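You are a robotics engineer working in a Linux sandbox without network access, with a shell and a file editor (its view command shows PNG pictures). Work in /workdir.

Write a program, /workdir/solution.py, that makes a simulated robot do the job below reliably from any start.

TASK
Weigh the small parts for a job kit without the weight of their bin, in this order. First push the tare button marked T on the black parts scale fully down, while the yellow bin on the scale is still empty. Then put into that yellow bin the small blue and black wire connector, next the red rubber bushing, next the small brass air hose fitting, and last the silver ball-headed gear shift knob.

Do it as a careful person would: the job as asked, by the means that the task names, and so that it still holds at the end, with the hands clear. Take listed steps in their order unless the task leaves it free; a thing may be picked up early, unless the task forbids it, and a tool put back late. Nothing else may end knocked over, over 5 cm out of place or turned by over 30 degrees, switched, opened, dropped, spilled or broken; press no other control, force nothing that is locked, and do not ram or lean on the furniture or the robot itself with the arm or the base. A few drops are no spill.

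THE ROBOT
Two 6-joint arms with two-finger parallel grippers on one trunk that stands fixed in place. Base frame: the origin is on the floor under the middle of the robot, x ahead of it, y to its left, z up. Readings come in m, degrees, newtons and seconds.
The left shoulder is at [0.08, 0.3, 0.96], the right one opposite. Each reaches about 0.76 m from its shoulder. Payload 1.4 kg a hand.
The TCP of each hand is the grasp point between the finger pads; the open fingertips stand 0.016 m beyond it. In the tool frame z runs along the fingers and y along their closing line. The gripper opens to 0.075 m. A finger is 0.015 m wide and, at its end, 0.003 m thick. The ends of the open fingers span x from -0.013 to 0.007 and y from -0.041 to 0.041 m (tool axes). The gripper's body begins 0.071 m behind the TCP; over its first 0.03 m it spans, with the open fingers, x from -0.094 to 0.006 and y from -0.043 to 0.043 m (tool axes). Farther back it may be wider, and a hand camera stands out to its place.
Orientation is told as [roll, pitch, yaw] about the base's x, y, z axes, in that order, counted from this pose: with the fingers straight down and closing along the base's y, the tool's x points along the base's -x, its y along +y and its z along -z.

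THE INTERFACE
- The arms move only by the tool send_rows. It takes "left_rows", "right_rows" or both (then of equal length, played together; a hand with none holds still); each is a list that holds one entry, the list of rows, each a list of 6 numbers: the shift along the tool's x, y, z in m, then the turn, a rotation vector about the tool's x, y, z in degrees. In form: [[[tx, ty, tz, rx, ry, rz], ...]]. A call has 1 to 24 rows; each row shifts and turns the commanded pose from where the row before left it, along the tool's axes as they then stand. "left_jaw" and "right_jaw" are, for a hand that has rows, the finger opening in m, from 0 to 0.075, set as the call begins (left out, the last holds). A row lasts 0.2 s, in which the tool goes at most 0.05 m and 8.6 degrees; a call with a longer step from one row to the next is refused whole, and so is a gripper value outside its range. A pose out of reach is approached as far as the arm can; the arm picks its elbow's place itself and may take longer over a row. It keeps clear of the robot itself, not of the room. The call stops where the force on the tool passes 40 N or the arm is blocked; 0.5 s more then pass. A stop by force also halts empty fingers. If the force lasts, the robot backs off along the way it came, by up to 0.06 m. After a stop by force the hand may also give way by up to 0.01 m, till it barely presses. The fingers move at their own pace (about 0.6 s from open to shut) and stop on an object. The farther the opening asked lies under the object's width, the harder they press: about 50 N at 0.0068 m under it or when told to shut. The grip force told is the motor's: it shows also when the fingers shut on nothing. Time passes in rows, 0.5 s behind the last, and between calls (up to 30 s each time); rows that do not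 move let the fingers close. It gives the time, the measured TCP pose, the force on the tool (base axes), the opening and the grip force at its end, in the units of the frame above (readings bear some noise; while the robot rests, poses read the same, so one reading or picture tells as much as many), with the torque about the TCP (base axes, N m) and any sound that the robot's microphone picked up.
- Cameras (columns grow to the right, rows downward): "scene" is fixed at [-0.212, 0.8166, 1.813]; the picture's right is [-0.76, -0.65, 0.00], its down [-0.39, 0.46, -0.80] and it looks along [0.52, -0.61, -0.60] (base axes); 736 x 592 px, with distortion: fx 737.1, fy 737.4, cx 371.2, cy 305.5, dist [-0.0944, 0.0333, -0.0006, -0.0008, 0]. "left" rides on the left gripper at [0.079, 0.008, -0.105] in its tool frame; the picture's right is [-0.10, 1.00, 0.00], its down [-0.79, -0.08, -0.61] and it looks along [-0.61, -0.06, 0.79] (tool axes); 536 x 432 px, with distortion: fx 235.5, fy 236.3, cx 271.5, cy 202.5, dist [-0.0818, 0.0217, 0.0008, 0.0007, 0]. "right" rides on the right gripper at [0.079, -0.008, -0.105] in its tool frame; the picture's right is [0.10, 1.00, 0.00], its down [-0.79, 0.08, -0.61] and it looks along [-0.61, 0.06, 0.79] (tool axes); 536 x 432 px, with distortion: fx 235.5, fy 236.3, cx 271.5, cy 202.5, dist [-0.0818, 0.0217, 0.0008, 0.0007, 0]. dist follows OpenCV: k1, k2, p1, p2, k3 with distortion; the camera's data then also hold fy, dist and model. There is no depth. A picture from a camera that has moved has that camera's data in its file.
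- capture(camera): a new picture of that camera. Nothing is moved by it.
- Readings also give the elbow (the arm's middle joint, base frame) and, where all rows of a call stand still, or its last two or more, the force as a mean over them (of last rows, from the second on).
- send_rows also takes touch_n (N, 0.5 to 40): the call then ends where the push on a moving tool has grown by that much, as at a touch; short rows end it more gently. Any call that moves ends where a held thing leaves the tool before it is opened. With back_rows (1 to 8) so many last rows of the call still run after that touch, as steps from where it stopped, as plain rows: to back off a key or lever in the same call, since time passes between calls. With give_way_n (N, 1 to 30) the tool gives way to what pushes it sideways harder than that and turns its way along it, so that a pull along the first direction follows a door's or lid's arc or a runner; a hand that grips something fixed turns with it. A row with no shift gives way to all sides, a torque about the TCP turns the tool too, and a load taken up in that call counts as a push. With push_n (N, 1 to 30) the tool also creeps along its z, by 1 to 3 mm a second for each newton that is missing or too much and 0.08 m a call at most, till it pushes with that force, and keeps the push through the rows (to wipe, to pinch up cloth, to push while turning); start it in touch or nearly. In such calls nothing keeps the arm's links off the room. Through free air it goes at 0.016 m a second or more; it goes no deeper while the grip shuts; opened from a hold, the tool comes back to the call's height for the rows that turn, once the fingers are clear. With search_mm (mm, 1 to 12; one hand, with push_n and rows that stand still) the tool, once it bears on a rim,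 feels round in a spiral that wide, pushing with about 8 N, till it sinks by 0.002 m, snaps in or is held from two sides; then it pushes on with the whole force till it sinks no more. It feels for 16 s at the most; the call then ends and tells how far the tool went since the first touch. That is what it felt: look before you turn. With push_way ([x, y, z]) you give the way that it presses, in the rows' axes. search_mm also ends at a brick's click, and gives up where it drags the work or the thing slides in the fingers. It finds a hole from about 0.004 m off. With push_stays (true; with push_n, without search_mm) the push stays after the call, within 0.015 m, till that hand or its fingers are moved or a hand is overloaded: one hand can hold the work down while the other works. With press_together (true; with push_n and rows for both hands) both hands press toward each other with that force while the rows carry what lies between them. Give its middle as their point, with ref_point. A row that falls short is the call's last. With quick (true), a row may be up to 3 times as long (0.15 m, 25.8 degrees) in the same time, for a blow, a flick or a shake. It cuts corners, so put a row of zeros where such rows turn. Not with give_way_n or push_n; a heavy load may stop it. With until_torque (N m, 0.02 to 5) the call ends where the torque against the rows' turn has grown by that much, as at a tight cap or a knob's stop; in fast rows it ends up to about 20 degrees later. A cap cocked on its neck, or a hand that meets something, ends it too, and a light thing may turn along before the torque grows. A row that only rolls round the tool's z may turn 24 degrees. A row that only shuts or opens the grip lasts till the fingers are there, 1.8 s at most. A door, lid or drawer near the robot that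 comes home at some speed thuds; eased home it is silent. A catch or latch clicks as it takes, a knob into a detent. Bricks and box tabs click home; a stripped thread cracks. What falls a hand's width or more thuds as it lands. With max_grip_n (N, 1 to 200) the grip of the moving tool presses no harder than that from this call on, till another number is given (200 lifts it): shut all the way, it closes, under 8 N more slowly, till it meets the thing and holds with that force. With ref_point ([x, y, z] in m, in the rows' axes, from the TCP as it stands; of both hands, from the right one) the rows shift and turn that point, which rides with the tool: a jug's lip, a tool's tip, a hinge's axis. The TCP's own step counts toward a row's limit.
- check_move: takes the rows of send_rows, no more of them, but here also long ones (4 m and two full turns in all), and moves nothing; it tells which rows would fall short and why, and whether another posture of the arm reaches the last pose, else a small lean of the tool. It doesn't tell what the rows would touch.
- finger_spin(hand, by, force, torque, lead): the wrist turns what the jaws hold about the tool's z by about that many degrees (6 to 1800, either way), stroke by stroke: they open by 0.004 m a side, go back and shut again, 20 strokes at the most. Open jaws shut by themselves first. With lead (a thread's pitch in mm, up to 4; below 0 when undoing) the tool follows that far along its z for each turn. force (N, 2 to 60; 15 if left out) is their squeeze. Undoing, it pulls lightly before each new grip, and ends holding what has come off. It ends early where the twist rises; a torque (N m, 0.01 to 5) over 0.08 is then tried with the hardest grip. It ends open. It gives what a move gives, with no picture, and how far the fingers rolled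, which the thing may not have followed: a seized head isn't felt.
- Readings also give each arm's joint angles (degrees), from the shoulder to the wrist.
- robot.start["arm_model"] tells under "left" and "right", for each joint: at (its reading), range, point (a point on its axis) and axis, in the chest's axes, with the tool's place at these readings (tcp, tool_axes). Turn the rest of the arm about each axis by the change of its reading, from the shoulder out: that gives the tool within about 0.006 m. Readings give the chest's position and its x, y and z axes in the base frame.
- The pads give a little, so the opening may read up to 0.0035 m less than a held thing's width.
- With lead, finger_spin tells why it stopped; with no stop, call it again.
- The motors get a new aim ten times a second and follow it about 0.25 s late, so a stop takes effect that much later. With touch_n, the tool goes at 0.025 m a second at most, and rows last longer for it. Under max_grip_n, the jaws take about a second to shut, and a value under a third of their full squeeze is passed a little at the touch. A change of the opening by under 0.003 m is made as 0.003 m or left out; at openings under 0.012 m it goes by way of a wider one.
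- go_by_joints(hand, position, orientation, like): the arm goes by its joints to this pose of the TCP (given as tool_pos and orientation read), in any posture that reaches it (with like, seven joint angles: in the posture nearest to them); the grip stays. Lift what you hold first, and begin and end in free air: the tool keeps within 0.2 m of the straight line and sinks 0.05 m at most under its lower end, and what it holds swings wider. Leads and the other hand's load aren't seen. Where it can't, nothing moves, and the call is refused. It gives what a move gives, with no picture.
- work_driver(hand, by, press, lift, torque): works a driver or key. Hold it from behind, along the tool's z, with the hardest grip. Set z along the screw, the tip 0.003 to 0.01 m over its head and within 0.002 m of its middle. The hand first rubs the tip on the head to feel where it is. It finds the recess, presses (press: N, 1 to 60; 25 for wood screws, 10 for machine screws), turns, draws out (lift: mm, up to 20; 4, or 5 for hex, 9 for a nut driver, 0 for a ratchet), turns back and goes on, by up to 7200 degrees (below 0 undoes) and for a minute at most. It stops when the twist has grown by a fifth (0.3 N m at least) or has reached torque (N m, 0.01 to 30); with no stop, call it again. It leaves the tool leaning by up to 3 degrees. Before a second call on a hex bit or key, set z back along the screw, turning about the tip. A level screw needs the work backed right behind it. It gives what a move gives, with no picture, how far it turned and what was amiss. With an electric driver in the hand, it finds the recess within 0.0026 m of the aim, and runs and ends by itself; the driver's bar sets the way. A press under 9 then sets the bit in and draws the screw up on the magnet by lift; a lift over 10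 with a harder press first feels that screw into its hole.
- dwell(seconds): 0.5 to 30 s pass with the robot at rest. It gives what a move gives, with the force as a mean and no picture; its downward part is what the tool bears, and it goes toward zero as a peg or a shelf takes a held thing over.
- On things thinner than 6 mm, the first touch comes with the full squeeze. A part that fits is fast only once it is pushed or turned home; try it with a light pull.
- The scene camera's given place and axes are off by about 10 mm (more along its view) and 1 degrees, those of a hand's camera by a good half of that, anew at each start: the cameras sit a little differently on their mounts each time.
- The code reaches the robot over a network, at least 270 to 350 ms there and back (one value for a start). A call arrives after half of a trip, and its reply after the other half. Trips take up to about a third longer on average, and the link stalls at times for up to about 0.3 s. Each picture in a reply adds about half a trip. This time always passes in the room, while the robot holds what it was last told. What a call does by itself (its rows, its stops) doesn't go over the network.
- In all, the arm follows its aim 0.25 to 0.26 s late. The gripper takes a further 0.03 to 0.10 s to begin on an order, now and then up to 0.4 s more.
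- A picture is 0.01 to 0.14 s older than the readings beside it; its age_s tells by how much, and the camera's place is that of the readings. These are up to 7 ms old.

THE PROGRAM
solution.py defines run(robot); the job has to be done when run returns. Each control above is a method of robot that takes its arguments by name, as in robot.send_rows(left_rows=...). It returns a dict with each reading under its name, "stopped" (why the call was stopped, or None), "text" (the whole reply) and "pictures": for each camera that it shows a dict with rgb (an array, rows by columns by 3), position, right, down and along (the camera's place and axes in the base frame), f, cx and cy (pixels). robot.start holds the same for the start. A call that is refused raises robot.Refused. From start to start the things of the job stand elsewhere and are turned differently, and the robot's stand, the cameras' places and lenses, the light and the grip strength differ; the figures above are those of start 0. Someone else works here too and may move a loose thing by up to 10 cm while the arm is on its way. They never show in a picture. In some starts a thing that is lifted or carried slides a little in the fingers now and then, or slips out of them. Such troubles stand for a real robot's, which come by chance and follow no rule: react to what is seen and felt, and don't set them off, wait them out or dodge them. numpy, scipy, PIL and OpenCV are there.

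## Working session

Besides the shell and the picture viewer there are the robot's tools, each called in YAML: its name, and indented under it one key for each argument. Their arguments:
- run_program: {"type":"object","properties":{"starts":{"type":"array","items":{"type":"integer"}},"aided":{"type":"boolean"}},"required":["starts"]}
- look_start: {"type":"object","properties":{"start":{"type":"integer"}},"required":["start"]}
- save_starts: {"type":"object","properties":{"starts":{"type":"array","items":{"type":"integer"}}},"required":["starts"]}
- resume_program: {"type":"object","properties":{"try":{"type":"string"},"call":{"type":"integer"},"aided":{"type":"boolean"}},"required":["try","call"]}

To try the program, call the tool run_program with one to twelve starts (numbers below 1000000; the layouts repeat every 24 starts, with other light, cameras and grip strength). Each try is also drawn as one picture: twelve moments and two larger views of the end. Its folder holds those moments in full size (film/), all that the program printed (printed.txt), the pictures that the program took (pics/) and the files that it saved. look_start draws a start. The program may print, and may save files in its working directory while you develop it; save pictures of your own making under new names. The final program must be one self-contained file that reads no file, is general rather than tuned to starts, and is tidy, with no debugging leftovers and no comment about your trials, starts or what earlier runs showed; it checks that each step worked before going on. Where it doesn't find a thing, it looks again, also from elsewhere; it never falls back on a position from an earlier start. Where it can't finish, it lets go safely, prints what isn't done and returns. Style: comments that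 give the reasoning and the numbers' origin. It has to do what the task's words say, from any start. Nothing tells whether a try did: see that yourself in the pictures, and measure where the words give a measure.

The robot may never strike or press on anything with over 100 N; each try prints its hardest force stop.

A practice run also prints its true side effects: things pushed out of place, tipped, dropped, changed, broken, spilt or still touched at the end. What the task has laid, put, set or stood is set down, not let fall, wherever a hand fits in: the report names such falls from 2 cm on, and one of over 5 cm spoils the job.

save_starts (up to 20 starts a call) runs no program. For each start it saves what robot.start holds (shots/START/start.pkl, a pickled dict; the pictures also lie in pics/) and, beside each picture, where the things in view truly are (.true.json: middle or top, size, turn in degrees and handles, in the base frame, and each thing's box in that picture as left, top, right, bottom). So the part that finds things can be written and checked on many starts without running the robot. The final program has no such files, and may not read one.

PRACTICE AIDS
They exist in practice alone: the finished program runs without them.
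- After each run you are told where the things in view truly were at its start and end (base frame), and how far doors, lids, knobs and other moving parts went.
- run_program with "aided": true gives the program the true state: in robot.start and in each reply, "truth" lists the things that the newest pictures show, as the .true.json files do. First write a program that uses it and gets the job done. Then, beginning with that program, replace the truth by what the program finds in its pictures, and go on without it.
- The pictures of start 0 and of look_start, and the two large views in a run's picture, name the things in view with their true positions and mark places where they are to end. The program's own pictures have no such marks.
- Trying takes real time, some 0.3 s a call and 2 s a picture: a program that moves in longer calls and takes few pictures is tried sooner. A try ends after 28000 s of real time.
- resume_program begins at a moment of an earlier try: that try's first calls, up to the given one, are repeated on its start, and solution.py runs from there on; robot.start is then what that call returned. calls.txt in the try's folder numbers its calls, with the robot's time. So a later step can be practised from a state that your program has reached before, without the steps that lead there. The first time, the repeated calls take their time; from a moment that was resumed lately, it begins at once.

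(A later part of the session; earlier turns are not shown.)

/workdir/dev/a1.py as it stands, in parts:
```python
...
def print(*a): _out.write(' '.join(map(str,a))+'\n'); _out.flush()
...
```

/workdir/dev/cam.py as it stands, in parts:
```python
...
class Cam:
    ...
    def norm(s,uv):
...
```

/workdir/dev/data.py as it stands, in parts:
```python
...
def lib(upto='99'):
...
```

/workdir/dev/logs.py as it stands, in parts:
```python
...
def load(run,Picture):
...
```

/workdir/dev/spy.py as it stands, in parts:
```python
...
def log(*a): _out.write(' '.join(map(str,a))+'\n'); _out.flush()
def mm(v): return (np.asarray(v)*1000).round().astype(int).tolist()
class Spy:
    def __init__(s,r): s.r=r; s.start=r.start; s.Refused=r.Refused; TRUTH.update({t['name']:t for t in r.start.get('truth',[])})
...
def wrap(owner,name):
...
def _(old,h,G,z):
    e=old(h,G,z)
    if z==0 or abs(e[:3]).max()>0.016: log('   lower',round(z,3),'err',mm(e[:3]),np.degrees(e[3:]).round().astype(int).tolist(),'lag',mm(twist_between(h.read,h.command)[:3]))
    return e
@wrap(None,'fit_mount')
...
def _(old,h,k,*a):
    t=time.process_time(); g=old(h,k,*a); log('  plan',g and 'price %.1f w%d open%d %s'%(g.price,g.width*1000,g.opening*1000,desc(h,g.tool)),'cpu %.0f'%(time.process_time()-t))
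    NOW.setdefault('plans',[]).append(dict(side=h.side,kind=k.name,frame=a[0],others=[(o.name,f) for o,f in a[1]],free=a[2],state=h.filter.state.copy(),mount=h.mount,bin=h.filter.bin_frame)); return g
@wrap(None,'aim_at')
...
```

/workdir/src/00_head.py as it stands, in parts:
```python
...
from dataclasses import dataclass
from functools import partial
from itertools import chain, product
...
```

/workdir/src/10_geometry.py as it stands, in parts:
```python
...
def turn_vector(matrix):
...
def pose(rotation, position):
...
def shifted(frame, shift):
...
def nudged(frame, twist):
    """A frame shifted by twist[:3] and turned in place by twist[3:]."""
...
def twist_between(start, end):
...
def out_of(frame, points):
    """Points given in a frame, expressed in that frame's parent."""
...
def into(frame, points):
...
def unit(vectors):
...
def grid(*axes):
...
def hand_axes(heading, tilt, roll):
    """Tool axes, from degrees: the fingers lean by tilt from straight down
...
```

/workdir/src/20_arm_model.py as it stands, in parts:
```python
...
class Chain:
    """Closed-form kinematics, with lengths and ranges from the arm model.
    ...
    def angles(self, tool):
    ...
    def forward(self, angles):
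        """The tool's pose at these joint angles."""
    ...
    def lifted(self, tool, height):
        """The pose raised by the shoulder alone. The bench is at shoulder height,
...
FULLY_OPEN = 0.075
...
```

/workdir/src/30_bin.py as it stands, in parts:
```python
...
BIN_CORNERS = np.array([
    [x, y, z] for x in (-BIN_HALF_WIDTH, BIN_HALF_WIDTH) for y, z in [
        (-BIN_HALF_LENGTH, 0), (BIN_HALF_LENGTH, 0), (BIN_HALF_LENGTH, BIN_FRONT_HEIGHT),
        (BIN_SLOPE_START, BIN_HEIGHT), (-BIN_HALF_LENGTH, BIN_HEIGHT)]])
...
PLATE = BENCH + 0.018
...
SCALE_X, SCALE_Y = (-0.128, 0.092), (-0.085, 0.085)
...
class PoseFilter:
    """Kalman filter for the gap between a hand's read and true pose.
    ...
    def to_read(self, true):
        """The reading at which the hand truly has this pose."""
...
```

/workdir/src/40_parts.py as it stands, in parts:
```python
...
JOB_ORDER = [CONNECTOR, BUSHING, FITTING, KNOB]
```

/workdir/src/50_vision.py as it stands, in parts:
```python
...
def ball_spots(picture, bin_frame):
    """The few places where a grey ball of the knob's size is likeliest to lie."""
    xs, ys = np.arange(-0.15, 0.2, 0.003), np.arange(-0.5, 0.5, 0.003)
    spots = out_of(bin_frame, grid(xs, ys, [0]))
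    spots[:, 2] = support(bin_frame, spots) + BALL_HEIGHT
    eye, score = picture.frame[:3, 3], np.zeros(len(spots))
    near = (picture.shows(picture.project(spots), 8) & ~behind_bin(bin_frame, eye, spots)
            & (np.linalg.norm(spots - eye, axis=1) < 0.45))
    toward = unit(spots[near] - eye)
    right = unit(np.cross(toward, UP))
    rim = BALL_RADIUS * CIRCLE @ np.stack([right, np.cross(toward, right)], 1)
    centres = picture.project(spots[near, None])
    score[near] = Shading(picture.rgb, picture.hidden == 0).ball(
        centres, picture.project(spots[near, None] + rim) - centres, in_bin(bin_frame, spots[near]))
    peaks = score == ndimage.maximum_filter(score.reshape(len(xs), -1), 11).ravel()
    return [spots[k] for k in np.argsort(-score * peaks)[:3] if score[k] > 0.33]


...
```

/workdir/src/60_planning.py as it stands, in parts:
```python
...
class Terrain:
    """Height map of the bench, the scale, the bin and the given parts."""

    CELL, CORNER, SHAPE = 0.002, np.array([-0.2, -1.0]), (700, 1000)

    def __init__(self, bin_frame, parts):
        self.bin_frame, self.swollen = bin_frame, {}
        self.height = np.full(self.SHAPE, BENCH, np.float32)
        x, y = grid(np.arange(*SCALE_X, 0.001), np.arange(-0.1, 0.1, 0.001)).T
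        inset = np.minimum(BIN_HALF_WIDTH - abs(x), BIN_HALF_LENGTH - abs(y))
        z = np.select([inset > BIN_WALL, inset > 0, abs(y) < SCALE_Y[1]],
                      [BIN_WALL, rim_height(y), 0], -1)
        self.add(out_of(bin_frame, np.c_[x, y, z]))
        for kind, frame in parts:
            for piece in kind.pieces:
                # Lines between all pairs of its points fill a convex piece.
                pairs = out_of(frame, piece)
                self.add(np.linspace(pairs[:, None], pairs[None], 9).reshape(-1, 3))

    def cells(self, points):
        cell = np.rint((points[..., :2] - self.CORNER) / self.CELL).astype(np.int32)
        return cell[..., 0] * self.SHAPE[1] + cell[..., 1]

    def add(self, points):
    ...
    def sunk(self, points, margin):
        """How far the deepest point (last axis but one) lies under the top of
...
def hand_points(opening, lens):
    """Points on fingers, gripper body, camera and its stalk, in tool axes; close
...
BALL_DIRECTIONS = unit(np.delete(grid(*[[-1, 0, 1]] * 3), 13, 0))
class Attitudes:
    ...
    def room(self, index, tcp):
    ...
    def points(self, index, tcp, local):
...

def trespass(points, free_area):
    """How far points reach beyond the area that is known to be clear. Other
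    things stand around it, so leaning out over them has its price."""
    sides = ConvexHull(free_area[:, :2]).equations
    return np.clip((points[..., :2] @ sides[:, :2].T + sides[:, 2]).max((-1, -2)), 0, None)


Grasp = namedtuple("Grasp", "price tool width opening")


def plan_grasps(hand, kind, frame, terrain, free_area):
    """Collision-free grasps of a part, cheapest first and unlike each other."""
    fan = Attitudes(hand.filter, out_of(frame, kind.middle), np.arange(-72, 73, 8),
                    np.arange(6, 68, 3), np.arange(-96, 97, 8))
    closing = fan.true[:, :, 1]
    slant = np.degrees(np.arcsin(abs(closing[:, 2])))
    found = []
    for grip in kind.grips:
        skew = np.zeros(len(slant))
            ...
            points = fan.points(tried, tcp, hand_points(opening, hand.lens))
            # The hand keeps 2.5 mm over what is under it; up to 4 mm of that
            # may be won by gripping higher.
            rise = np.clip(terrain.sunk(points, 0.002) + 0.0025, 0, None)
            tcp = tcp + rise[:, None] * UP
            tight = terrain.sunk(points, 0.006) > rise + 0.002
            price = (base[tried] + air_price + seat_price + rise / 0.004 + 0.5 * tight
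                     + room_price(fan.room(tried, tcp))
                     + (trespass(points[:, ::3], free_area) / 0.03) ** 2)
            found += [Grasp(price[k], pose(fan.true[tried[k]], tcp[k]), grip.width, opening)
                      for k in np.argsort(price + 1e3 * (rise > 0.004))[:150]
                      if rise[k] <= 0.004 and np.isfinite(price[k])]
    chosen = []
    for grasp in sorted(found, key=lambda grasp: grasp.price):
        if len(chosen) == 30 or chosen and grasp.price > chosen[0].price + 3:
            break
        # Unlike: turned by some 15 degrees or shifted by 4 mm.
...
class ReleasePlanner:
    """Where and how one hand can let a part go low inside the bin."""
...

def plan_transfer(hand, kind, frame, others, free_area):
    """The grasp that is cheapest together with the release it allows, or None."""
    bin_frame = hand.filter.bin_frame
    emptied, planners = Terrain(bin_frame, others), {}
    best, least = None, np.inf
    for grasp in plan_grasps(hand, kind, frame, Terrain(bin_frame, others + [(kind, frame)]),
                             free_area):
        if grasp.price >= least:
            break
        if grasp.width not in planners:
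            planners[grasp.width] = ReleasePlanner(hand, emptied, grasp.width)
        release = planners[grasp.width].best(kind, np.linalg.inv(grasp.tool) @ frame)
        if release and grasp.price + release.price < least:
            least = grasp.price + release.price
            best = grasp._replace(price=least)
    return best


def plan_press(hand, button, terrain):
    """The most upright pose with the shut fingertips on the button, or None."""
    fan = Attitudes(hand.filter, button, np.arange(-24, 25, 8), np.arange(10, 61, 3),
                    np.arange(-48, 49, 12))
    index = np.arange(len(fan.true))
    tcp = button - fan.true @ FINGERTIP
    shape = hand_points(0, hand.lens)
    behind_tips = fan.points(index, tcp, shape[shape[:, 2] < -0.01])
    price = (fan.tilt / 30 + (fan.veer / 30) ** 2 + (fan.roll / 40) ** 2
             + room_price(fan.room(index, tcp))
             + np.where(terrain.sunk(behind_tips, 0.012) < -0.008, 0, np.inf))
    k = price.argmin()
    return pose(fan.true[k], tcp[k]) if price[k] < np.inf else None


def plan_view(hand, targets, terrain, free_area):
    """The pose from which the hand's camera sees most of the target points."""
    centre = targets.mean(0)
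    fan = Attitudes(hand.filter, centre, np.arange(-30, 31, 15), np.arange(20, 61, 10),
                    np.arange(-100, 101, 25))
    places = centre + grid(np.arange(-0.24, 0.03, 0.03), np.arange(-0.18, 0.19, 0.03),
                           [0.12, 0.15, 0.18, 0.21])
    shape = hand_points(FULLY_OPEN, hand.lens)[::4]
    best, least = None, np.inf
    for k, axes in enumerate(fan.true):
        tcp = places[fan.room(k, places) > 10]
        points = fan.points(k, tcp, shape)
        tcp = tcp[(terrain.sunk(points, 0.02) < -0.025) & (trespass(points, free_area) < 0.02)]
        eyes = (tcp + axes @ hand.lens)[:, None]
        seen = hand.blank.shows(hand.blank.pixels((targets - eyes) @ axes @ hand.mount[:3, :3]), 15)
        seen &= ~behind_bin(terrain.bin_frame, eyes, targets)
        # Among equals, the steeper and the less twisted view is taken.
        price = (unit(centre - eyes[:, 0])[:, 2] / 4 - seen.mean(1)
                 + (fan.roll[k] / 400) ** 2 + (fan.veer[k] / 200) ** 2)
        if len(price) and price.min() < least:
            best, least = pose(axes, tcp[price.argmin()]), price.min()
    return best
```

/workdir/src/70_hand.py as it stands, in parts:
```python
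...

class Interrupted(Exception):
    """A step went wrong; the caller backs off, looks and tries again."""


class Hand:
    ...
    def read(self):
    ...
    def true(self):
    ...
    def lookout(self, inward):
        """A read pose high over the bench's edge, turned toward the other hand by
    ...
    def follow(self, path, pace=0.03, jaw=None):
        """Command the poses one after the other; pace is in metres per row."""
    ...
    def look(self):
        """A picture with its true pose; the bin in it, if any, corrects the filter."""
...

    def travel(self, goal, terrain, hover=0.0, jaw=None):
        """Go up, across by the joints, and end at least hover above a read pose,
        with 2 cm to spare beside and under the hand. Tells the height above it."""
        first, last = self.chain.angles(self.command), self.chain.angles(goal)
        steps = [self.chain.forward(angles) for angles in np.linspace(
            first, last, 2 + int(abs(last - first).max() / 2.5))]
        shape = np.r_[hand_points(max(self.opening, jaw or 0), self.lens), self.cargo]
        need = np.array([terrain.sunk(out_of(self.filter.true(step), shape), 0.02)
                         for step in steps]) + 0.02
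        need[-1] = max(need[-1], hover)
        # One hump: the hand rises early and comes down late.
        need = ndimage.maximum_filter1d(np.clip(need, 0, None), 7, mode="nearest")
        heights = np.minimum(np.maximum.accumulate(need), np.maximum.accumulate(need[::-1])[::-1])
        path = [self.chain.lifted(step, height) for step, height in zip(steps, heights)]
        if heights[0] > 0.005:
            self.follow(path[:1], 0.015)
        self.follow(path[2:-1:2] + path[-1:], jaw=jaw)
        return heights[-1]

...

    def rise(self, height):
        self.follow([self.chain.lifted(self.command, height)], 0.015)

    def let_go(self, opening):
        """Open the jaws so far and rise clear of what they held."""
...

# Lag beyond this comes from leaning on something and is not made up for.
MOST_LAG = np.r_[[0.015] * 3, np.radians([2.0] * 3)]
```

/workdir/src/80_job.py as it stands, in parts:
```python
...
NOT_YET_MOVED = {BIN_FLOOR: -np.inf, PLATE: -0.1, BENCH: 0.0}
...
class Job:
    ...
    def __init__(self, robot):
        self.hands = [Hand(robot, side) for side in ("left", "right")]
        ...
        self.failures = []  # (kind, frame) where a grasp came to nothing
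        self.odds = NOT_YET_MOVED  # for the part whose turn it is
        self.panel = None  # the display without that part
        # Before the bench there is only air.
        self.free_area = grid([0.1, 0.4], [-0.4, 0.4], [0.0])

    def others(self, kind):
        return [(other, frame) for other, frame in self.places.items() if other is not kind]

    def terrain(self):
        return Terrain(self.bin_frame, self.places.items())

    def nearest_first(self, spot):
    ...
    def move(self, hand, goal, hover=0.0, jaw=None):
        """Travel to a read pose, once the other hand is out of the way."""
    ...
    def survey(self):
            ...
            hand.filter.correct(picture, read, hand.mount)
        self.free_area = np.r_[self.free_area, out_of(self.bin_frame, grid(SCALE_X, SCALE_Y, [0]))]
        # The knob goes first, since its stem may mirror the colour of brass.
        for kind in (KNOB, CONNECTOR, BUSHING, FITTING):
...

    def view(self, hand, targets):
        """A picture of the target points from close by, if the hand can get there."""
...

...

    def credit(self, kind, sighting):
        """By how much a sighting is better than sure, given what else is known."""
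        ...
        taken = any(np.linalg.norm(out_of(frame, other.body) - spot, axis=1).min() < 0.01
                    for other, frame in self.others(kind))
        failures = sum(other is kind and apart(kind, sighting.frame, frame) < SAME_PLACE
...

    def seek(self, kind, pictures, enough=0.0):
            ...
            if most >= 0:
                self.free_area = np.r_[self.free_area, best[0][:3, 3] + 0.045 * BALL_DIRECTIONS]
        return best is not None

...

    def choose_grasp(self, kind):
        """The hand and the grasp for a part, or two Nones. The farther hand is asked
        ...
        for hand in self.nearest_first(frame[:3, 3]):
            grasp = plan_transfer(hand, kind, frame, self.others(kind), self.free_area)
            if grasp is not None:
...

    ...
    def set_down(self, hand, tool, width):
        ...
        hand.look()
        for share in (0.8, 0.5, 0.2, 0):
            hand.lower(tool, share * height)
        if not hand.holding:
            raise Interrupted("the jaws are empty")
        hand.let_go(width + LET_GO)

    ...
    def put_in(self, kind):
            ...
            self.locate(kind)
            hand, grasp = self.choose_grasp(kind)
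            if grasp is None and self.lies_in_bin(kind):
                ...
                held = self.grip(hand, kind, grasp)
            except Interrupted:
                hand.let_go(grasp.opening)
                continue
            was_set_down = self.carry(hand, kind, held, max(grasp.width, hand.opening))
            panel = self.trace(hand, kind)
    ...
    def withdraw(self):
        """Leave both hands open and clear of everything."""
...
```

View /workdir/pics/a.png

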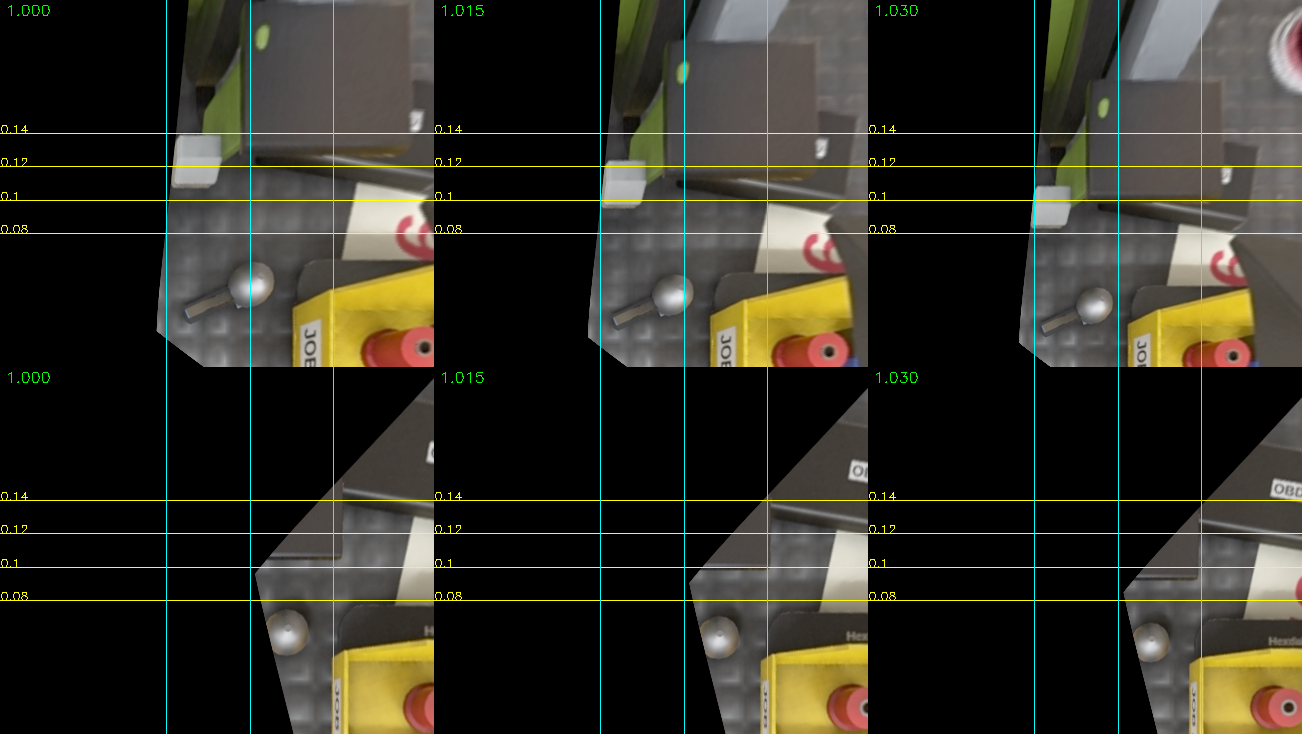

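```bash
cd /workdir
python - <<'E'
p='/workdir/src/60_planning.py'; s=open(p).read()
s=s.replace('''    """Height map of the bench, the scale, the bin and the given parts."""
''','''    """Height map of the bench, the scale, the bin and the given parts, with the
    area that is known to be clear: from the robot up to the given spots."""
''')
s=s.replace('''    def __init__(self, bin_frame, parts):
        self.bin_frame, self.swollen = bin_frame, {}
''','''    def __init__(self, bin_frame, parts, clear_spots):
        self.bin_frame, self.parts, self.clear_spots = bin_frame, list(parts), clear_spots
        self.swollen = {}
''')
s=s.replace('''        for kind, frame in parts:
            for piece''','''        for kind, frame in self.parts:
            for piece''')
s=s.replace('''    def cells(self, points):''','''    def without(self, kind):
        return Terrain(self.bin_frame, [part for part in self.parts if part[0] is not kind],
                       self.clear_spots)

    @cached_property
    def beyond(self):
        """Each cell's distance from the clear area. There is a hand's width beside
        a part, and more toward the robot, but things may overhang just past it."""
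        edge = out_of(self.bin_frame, [SCALE_X[0] - 0.01, 0, 0])[0]
        spots = np.r_[self.clear_spots, out_of(self.bin_frame, BIN_CORNERS)][:, :2]
        depth = spots[:, :1] - edge
        corners = np.concatenate([spots + way for sign in (-1, 1) for way in (
            [0.008, sign * 0.045], depth * [-1, sign * 0.35] + [0, sign * 0.045])])
        unknown = np.ones(self.SHAPE, np.uint8)
        unknown[:round((edge - self.CORNER[0]) / self.CELL)] = 0
        cv2.fillConvexPoly(unknown, cv2.convexHull(
            np.rint((corners - self.CORNER)[:, ::-1] / self.CELL).astype(np.int32)), 0)
        return cv2.distanceTransform(unknown, cv2.DIST_L2, 5).reshape(-1) * self.CELL

    def trespass(self, points):
        """How far the points (last axis but one) reach out of the clear area."""
        return self.beyond.take(self.cells(points), mode="clip").max(-1)

    def cells(self, points):''')
old=s[s.index("def trespass(points, free_area)"):s.index("Grasp = namedtuple")]
s=s.replace(old,"")
s=s.replace("def plan_grasps(hand, kind, frame, terrain, free_area):","def plan_grasps(hand, kind, frame, terrain):")
s=s.replace("(trespass(points[:, ::3], free_area) / 0.03) ** 2)","(terrain.trespass(points[:, ::3]) / 0.014) ** 2)")
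old=s[s.index("def plan_transfer"):s.index("def plan_press")]
new='''def plan_transfer(hand, kind, frame, terrain, failed):
    """The grasp that is cheapest together with the release it allows, or None.
    Grasps turned much like one of the failed ones cost more."""
    emptied, planners = terrain.without(kind), {}
    best, least = None, np.inf
    for grasp in plan_grasps(hand, kind, frame, terrain):
        price = grasp.price + 2 * sum(
            np.linalg.norm(twist_between(grasp.tool, other.tool)[3:]) < 0.35 for other in failed)
        if price >= least:
            continue
        if grasp.width not in planners:
            planners[grasp.width] = ReleasePlanner(hand, emptied, grasp.width)
        release = planners[grasp.width].best(kind, np.linalg.inv(grasp.tool) @ frame)
        if release and price + release.price < least:
            least = price + release.price
            best = grasp._replace(price=least)
    return best


'''
s=s.replace(old,new)
s=s.replace("def plan_view(hand, targets, terrain, free_area):","def plan_view(hand, targets, terrain):")
s=s.replace("(trespass(points, free_area) < 0.02)]","(terrain.trespass(points) < 0.01)]")
open(p,'w').write(s)

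p='/workdir/src/00_head.py'; s=open(p).read()
s=s.replace("import partial","import cached_property, partial"); open(p,'w').write(s)
p='/workdir/src/50_vision.py'; s=open(p).read()
s=s.replace("axis=1) < 0.45))","axis=1) < 0.55))"); open(p,'w').write(s)

p='/workdir/src/70_hand.py'; s=open(p).read()
old=s[s.index("    def travel(self"):s.index("    def rise(self")]
new='''    def route(self, goal, terrain, hover, opening):
        """Poses that lead by the joints to a read pose, and how high above each the
        hand must be to have 2 cm to spare beside and under it."""
        first, last = self.chain.angles(self.command), self.chain.angles(goal)
        steps = [self.chain.forward(angles) for angles in np.linspace(
            first, last, 2 + int(abs(last - first).max() / 2.5))]
        shape = np.r_[hand_points(opening, self.lens), self.cargo]

        def outlines():
            return np.array([out_of(self.filter.true(step), shape) for step in steps])

        # Where the way bulges out of the clear area, the arm is drawn in.
        beyond = terrain.trespass(outlines())
        bulge = np.clip(beyond - np.linspace(beyond[0], beyond[-1], len(steps)), 0, 0.06)
        steps = [shifted(step, -size * unit((step[:3, 3] - self.chain.root) * [1, 1, 0]))
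                 for step, size in zip(steps, bulge)]
        need = terrain.sunk(outlines(), 0.02) + 0.02
        need[-1] = max(need[-1], hover)
        # One hump: the hand rises early and comes down late.
        need = ndimage.maximum_filter1d(np.clip(need, 0, None), 7, mode="nearest")
        return steps, np.minimum(np.maximum.accumulate(need),
                                 np.maximum.accumulate(need[::-1])[::-1])

    def travel(self, goal, terrain, hover=0.0, jaw=None):
        """Go up and across to at least hover above a read pose. Tells how high."""
        steps, heights = self.route(goal, terrain, hover, max(self.opening, jaw or 0))
        path = [self.chain.lifted(step, height) for step, height in zip(steps, heights)]
        if heights[0] > 0.005:
            self.follow(path[:1], 0.015)
        self.follow(path[2:-1:2] + path[-1:], jaw=jaw)
        return heights[-1]

    def lower(self, goal, height):
        """Come down to a height above a true pose. The soft joints trail their
        command by up to a centimetre, but steadily while the way stays the same,
        so the present lag is added."""
        wanted = self.chain.lifted(self.filter.to_read(goal), height)
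        lag = np.clip(twist_between(self.read, self.command), -MOST_LAG, MOST_LAG)
        self.follow([nudged(wanted, lag)], 0.01)
        if self.read[2, 3] - self.command[2, 3] > RESTING_LAG:
            raise Interrupted("the hand has come to rest on something")

'''
s=s.replace(old,new)
old=s[s.index("\n\n# Lag beyond this comes"):]
s=s.replace(old,"")
s=s.replace('''class Interrupted(Exception):''','''# In free air the tool trails its command by less than this, so no more is made
# up for. Staying still higher above it means that the hand bears on something.
MOST_LAG = np.r_[[0.015] * 3, np.radians([2.0] * 3)]
RESTING_LAG = 0.02


class Interrupted(Exception):''')
open(p,'w').write(s)

p='/workdir/src/80_job.py'; s=open(p).read()
s=s.replace('''        # Before the bench there is only air.
        self.free_area = grid([0.1, 0.4], [-0.4, 0.4], [0.0])

    def others(self, kind):
        return [(other, frame) for other, frame in self.places.items() if other is not kind]
''','''        self.clear_spots = np.zeros((0, 3))  # where parts have surely lain
''')
s=s.replace("Terrain(self.bin_frame, self.places.items())","Terrain(self.bin_frame, self.places.items(), self.clear_spots)")
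s=s.replace("        self.free_area = np.r_[self.free_area, out_of(self.bin_frame, grid(SCALE_X, SCALE_Y, [0]))]\n","")
s=s.replace("self.free_area = np.r_[self.free_area, best[0][:3, 3] + 0.045 * BALL_DIRECTIONS]","self.clear_spots = np.r_[self.clear_spots, [out_of(best[0], kind.pivot)]]")
s=s.replace("for other, frame in self.others(kind))","for other, frame in self.places.items() if other is not kind)")
old=s[s.index("    def view(self"):s.index("    def credit(self")]
new='''    def look_from(self, hand, goal):
        """A list with the picture from a read pose; empty if the way is barred."""
        try:
            self.move(hand, goal, jaw=FULLY_OPEN)
        except Interrupted:
            self.withdraw()
            return []
        return [hand.look()]

    def view(self, hand, targets):
        """A list with a picture of the target points from close by, if there is one."""
        tool = plan_view(hand, targets, self.terrain())
        return [] if tool is None else self.look_from(hand, hand.filter.to_read(tool))

    def views(self, *regions):
        """Pictures, each taken only when asked for: of each region by the nearer
        hand, then from the lookouts, then of each region by the other hand."""
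        for targets in regions:
            yield from self.view(self.nearest_first(targets.mean(0))[0], targets)
        for hand, inward in product(self.hands, [22, 0]):
            yield from self.look_from(hand, hand.lookout(inward))
        for targets in regions:
            yield from self.view(self.nearest_first(targets.mean(0))[1], targets)

'''
s=s.replace(old,new)
s=s.replace("def choose_grasp(self, kind):","def choose_grasp(self, kind, failed):")
s=s.replace("plan_transfer(hand, kind, frame, self.others(kind), self.free_area)","plan_transfer(hand, kind, frame, self.terrain(), failed)")
s=s.replace('''        self.odds = NOT_YET_MOVED
        for _ in range(7):''','''        self.odds, failed = NOT_YET_MOVED, []
        for _ in range(7):''')
s=s.replace("self.choose_grasp(kind)","self.choose_grasp(kind, failed)")
s=s.replace('''            except Interrupted:
                hand.let_go(grasp.opening)
''','''            except Interrupted:
                failed.append(grasp)
                hand.let_go(grasp.opening)
''')
s=s.replace('''        for share in (0.8, 0.5, 0.2, 0):
            hand.lower(tool, share * height)
        if not hand.holding:
            raise Interrupted("the jaws are empty")
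''','''        # Coming to rest a little early is no harm: the part then lies on another.
        with suppress(Interrupted):
            for share in (0.8, 0.5, 0.2, 0):
                hand.lower(tool, share * height)
        if not hand.holding or np.linalg.norm((hand.true - tool)[:3, 3]) > 0.02:
            raise Interrupted("the part has not arrived")
''')
open(p,'w').write(s)

p='/workdir/dev/spy.py'; s=open(p).read()
s=s.replace('''    e=old(h,G,z)
    if z==0 or abs(e[:3]).max()>0.016: log('   lower',round(z,3),'err',mm(e[:3]),np.degrees(e[3:]).round().astype(int).tolist(),'lag',mm(twist_between(h.read,h.command)[:3]))
    return e''','''    try: old(h,G,z)
    finally:
        e=twist_between(h.read,h.chain.lifted(h.filter.to_read(G),z)); l=twist_between(h.read,h.command)
        if z==0 or l[2]<-0.014: log('   lower',round(z,3),'err',mm(e[:3]),np.degrees(e[3:]).round().astype(int).tolist(),'lag',mm(l[:3]))
@wrap(Hand,'follow')
def _(old,h,path,*a,**k):
    if h.filter is not None:
        B=h.filter.bin_frame; sh=hand_points(max(h.opening,k.get('jaw') or 0),h.lens); P=np.concatenate([into(B,out_of(h.filter.true(T),sh)) for T in path])+[0,0,PLATE]
        def box(lo,hi): return np.linalg.norm(np.clip(np.maximum(lo-P,P-hi),0,None),axis=1).min()
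        d=dict(rest=min(box([.09,.1,1.028],[.16,.18,1.038]),box([.09,.37,1.028],[.16,.45,1.038])),bottle=np.hypot(np.clip(np.hypot(P[:,0]+.021,P[:,1]-.473)-.037,0,None),np.clip(P[:,2]-1.155,0,None)).min(),compr=box([-.04,-.41,.9],[.18,-.30,1.037]))
        for n,v in d.items():
            if v<.015: log('   NEAR',n,mm(v))
    old(h,path,*a,**k)''')
s=s.replace("others=[(o.name,f) for o,f in a[1]],free=a[2]","parts=[(o.name,f) for o,f in a[1].parts],clear=a[1].clear_spots")
open(p,'w').write(s)
E
cat > dev/t7.py <<'E'
# replay the logged plans of old runs with the present planner
from data import *; globals().update(lib('70'))
import types,time
from logs import load
K={k.name:k for k in JOB_ORDER}
def desc(h,T):
    z=T[:3,2]; hd=np.degrees(np.arctan2(z[1],z[0])); tl=np.degrees(np.arccos(-z[2])); rl=np.degrees(turn_vector(hand_axes(hd,tl,0).T@T[:3,:3])[2]); R=h.filter.to_read(T)
    return 'h%4d t%3d r%4d room%3d'%(hd,tl,rl,h.filter.chain.room(R[:3,:3],R[:3,3]))
st=pickle.load(open('../shots/0/start.pkl','rb'))
for run in sys.argv[2:]:
    PL=pickle.load(open(f'../runs/{run}/plans.pkl','rb')); seen=set()
    for q in PL:
        k=K[q['kind']]
        if k.name.split()[1][0] not in sys.argv[1] or k.name in seen: continue
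        seen.add(k.name); B=q['bin']; f=PoseFilter(Chain(st,q['side']),B); f.state=q['state']; h=types.SimpleNamespace(filter=f,lens=q['mount'][:3,3]); F=q['frame']
        parts=[(K[n],fr) for n,fr in q.get('parts') or q['others']+[(k.name,F)]]; first=PL[0]
        clear=q.get('clear',np.array([out_of(fr,K[n].pivot) for n,fr in first.get('others',[])+[(first['kind'],first['frame']),(k.name,F)]]))
        T=Terrain(B,parts,clear); t0=time.time(); g=plan_transfer(h,k,F,T,[])
        if not g: print(run,k.name,'NONE'); continue
        r=ReleasePlanner(h,T.without(k),g.width).best(k,np.linalg.inv(g.tool)@F); P=out_of(g.tool,hand_points(g.opening,h.lens)); hi=P[P[:,2]>0.98]
        print(run[-2:],'%-4s'%k.name.split()[1][:4],(into(B,out_of(F,k.pivot))[:2]*1000).round(),'g%.1f w%d o%d'%(g.price-r.price,g.width*1000,g.opening*1000),desc(h,g.tool),'tres %d xmax %d'%(T.trespass(P)*1000,into(B,hi)[:,0].max()*1000),'| r%.1f fall %d'%(r.price,r.fall*1000),desc(h,r.tool),'%.0fs'%(time.time()-t0))
E
cd dev; export OMP_NUM_THREADS=1; python t7.py cbfk 011_start41 011_start26 011_start38 > /tmp/a 2>&1 & python t7.py cbfk 011_start40 011_start32 011_start35 > /tmp/b 2>&1; wait; cat /tmp/a /tmp/b
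```

```text
41 conn [ -64. -170.] g1.9 w8 o32 h   2 t 20 r  14 room 22 tres 0 xmax -2 | r5.0 fall 18 h  44 t 43 r -60 room 10 12s
41 bush [  25. -204.] g1.5 w33 o57 h  13 t 48 r  -1 room 45 tres 5 xmax 38 | r3.8 fall 9 h  31 t 52 r  22 room  4 6s
41 fitt [-112.  259.] g1.1 w11 o35 h   6 t 41 r   0 room 62 tres 4 xmax -88 | r2.2 fall 9 h -40 t 48 r -25 room 14 20s
41 knob [ 69. 123.] g2.6 w32 o56 h -29 t 50 r  -2 room 34 tres 14 xmax 90 | r3.0 fall 13 h -52 t 49 r -39 room 20 9s
26 conn [ -50. -244.] g4.2 w8 o20 h  36 t 29 r -19 room 32 tres 8 xmax -20 | r10.4 fall 31 h  40 t 55 r  25 room  7 6s
26 bush [ -87. -156.] g1.5 w33 o57 h  17 t 43 r   0 room 58 tres 0 xmax -59 | r7.9 fall 24 h  27 t 59 r  11 room  5 4s
26 fitt [-14. 170.] g1.2 w11 o35 h  -3 t 41 r   5 room 31 tres 7 xmax 7 | r3.4 fall 9 h -50 t 51 r  33 room 13 10s
26 knob [-96. 141.] g1.5 w32 o56 h  27 t 38 r  -1 room 39 tres 0 xmax -53 | r2.9 fall 13 h -37 t 47 r -50 room 12 7s
38 conn [ -59. -155.] g2.1 w8 o32 h   1 t 42 r  -7 room 62 tres 0 xmax -47 | r1.7 fall 11 h  11 t 40 r  12 room 14 21s
38 bush [  28. -185.] g1.0 w33 o57 h  -3 t 45 r   0 room 44 tres 4 xmax 38 | r3.0 fall 5 h  34 t 45 r  24 room 17 9s
38 fitt [ -9. 229.] g1.0 w11 o35 h  -9 t 46 r   1 room 50 tres 6 xmax 4 | r4.2 fall 10 h -48 t 48 r  30 room 12 10s
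38 knob [-90. 135.] g0.4 w32 o56 h -41 t 25 r   3 room 24 tres 0 xmax -23 | r4.5 fall 20 h -36 t 56 r -40 room 27 6s
40 conn [-100. -128.] g2.2 w8 o32 h  47 t 43 r  -5 room 57 tres 0 xmax -56 | r1.9 fall 12 h  -1 t 53 r  -1 room 16 13s
40 bush [ -67. -201.] g1.5 w33 o57 h  -3 t 42 r   0 room 59 tres 4 xmax -50 | r3.2 fall 10 h  35 t 53 r  25 room 13 6s
40 fitt [-24. 270.] g1.5 w11 o35 h -11 t 48 r  -1 room 41 tres 2 xmax -11 | r5.6 fall 13 h -45 t 61 r  24 room  6 6s
40 knob [ 43. 175.] g3.6 w32 o56 h  -4 t 55 r -17 room  4 tres 0 xmax 46 | r4.7 fall 20 h -55 t 69 r  27 room 20 3s
32 conn [ -94. -232.] g2.3 w8 o32 h  25 t 35 r  -2 room 52 tres 0 xmax -66 | r13.0 fall 33 h  39 t 56 r  22 room  9 6s
32 bush [   9. -230.] g1.6 w33 o57 h -19 t 45 r   1 room 20 tres 0 xmax 31 | r8.5 fall 27 h  13 t 60 r   8 room 12 4s
32 fitt [  7. 301.] g1.0 w11 o35 h   9 t 43 r  -1 room 24 tres 5 xmax 30 | r2.3 fall 9 h -26 t 53 r -37 room 14 10s
32 knob [-22. 127.] g1.2 w32 o56 h -13 t 43 r  -9 room 34 tres 0 xmax -1 | r4.2 fall 17 h -37 t 53 r -36 room 17 6s
35 conn [ -68. -170.] g2.1 w8 o32 h -31 t 26 r   0 room 26 tres 5 xmax 5 | r2.7 fall 13 h  26 t 45 r -15 room 17 16s
35 bush [  21. -179.] g1.1 w33 o57 h -15 t 44 r   2 room 38 tres 4 xmax 46 | r2.3 fall 4 h  26 t 45 r  20 room 15 7s
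35 fitt [-78. 335.] g1.2 w11 o35 h -13 t 48 r   1 room 64 tres 4 xmax -63 | r3.0 fall 9 h -29 t 37 r -45 room 13 15s
35 knob [-87. 163.] g0.5 w32 o56 h  -7 t 33 r  -3 room 53 tres 0 xmax -48 | r3.9 fall 16 h -29 t 37 r -44 room 12 11s
```

```bash
cd /workdir; ls -la . src dev; wc -l src/*.py
```

```text
.:
total 132
drwxr-xr-x  8 agent agent  4096 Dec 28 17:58 .
drwxr-xr-x 22 root  root   4096 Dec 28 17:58 ..
drwxr-xr-x  2 agent agent  4096 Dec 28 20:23 dev
drwxr-xr-x  2 agent agent  4096 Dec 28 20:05 pics
drwxr-xr-x 36 agent agent  4096 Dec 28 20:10 runs
drwxr-xr-x 22 agent agent  4096 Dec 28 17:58 shots
-rw-r--r--  1 agent agent 87570 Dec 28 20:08 solution.py
drwxr-xr-x  2 agent agent  4096 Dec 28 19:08 src
drwxr-xr-x  3 agent agent  4096 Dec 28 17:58 start0
-rw-r--r--  1 agent agent   867 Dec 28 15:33 tab.py

dev:
total 116316
drwxr-xr-x 2 agent agent      4096 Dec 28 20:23 .
drwxr-xr-x 8 agent agent      4096 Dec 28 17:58 ..
-rw-r--r-- 1 agent agent     24666 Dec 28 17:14 Tw6.pkl
-rw-r--r-- 1 agent agent      6065 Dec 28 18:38 a1.py
-rw-r--r-- 1 agent agent       659 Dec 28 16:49 cam.py
-rw-r--r-- 1 agent agent       955 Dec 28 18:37 corpus.py
-rw-r--r-- 1 agent agent       651 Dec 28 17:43 data.py
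-rw-r--r-- 1 agent agent      1827 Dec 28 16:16 e1.py
-rw-r--r-- 1 agent agent      1608 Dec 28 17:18 e2.py
-rw-r--r-- 1 agent agent      3032 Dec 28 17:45 e3.py
-rw-r--r-- 1 agent agent       682 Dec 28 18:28 e4.py
-rw-r--r-- 1 agent agent      3190 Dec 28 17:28 f1.py
-rw-r--r-- 1 agent agent      2652 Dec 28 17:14 g1.py
-rw-r--r-- 1 agent agent      1322 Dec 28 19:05 g10.py
-rw-r--r-- 1 agent agent      1210 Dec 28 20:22 g11.py
-rw-r--r-- 1 agent agent      1240 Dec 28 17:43 g2.py
-rw-r--r-- 1 agent agent       603 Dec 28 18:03 g3.py
-rw-r--r-- 1 agent agent       365 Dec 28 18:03 g4.py
-rw-r--r-- 1 agent agent       604 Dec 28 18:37 g5.py
-rw-r--r-- 1 agent agent      1589 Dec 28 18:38 g6.py
-rw-r--r-- 1 agent agent      1789 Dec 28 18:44 g7.py
-rw-r--r-- 1 agent agent       798 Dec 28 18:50 g8.py
-rw-r--r-- 1 agent agent       560 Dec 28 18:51 g9.py
-rw-r--r-- 1 agent agent      2354 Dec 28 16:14 kin.py
-rw-r--r-- 1 agent agent       716 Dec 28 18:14 logs.py
-rw-r--r-- 1 agent agent       820 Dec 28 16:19 mont.py
-rw-r--r-- 1 agent agent      3270 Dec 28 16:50 sfm.py
-rw-r--r-- 1 agent agent    267232 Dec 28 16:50 sfm6.pkl
-rw-r--r-- 1 agent agent      6045 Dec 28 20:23 spy.py
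-rw-r--r-- 1 agent agent      1709 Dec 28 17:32 t1.py
-rw-r--r-- 1 agent agent      2208 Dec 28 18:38 t2.py
-rw-r--r-- 1 agent agent      2622 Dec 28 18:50 t3.py
-rw-r--r-- 1 agent agent      1274 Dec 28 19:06 t4.py
-rw-r--r-- 1 agent agent      1129 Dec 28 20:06 t5.py
-rw-r--r-- 1 agent agent      1779 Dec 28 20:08 t6.py
-rw-r--r-- 1 agent agent      1718 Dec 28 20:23 t7.py
-rw-r--r-- 1 agent agent       334 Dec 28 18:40 v.sh
-rw-r--r-- 1 agent agent 118641943 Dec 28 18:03 views.pkl
-rw-r--r-- 1 agent agent       800 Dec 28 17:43 views.py
-rw-r--r-- 1 agent agent       550 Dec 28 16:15 ws.py

src:
total 108
drwxr-xr-x 2 agent agent  4096 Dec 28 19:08 .
drwxr-xr-x 8 agent agent  4096 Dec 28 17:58 ..
-rw-r--r-- 1 agent agent   846 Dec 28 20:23 00_head.py
-rw-r--r-- 1 agent agent  5526 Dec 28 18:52 10_geometry.py
-rw-r--r-- 1 agent agent  8847 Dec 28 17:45 20_arm_model.py
-rw-r--r-- 1 agent agent 11446 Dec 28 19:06 30_bin.py
-rw-r--r-- 1 agent agent  4145 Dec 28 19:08 40_parts.py
-rw-r--r-- 1 agent agent 15462 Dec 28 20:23 50_vision.py
-rw-r--r-- 1 agent agent 14485 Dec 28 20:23 60_planning.py
-rw-r--r-- 1 agent agent  7758 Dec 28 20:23 70_hand.py
-rw-r--r-- 1 agent agent 15925 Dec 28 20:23 80_job.py
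   20 src/00_head.py
  142 src/10_geometry.py
  175 src/20_arm_model.py
  229 src/30_bin.py
   87 src/40_parts.py
  305 src/50_vision.py
  280 src/60_planning.py
  171 src/70_hand.py
  339 src/80_job.py
 1748 total
```

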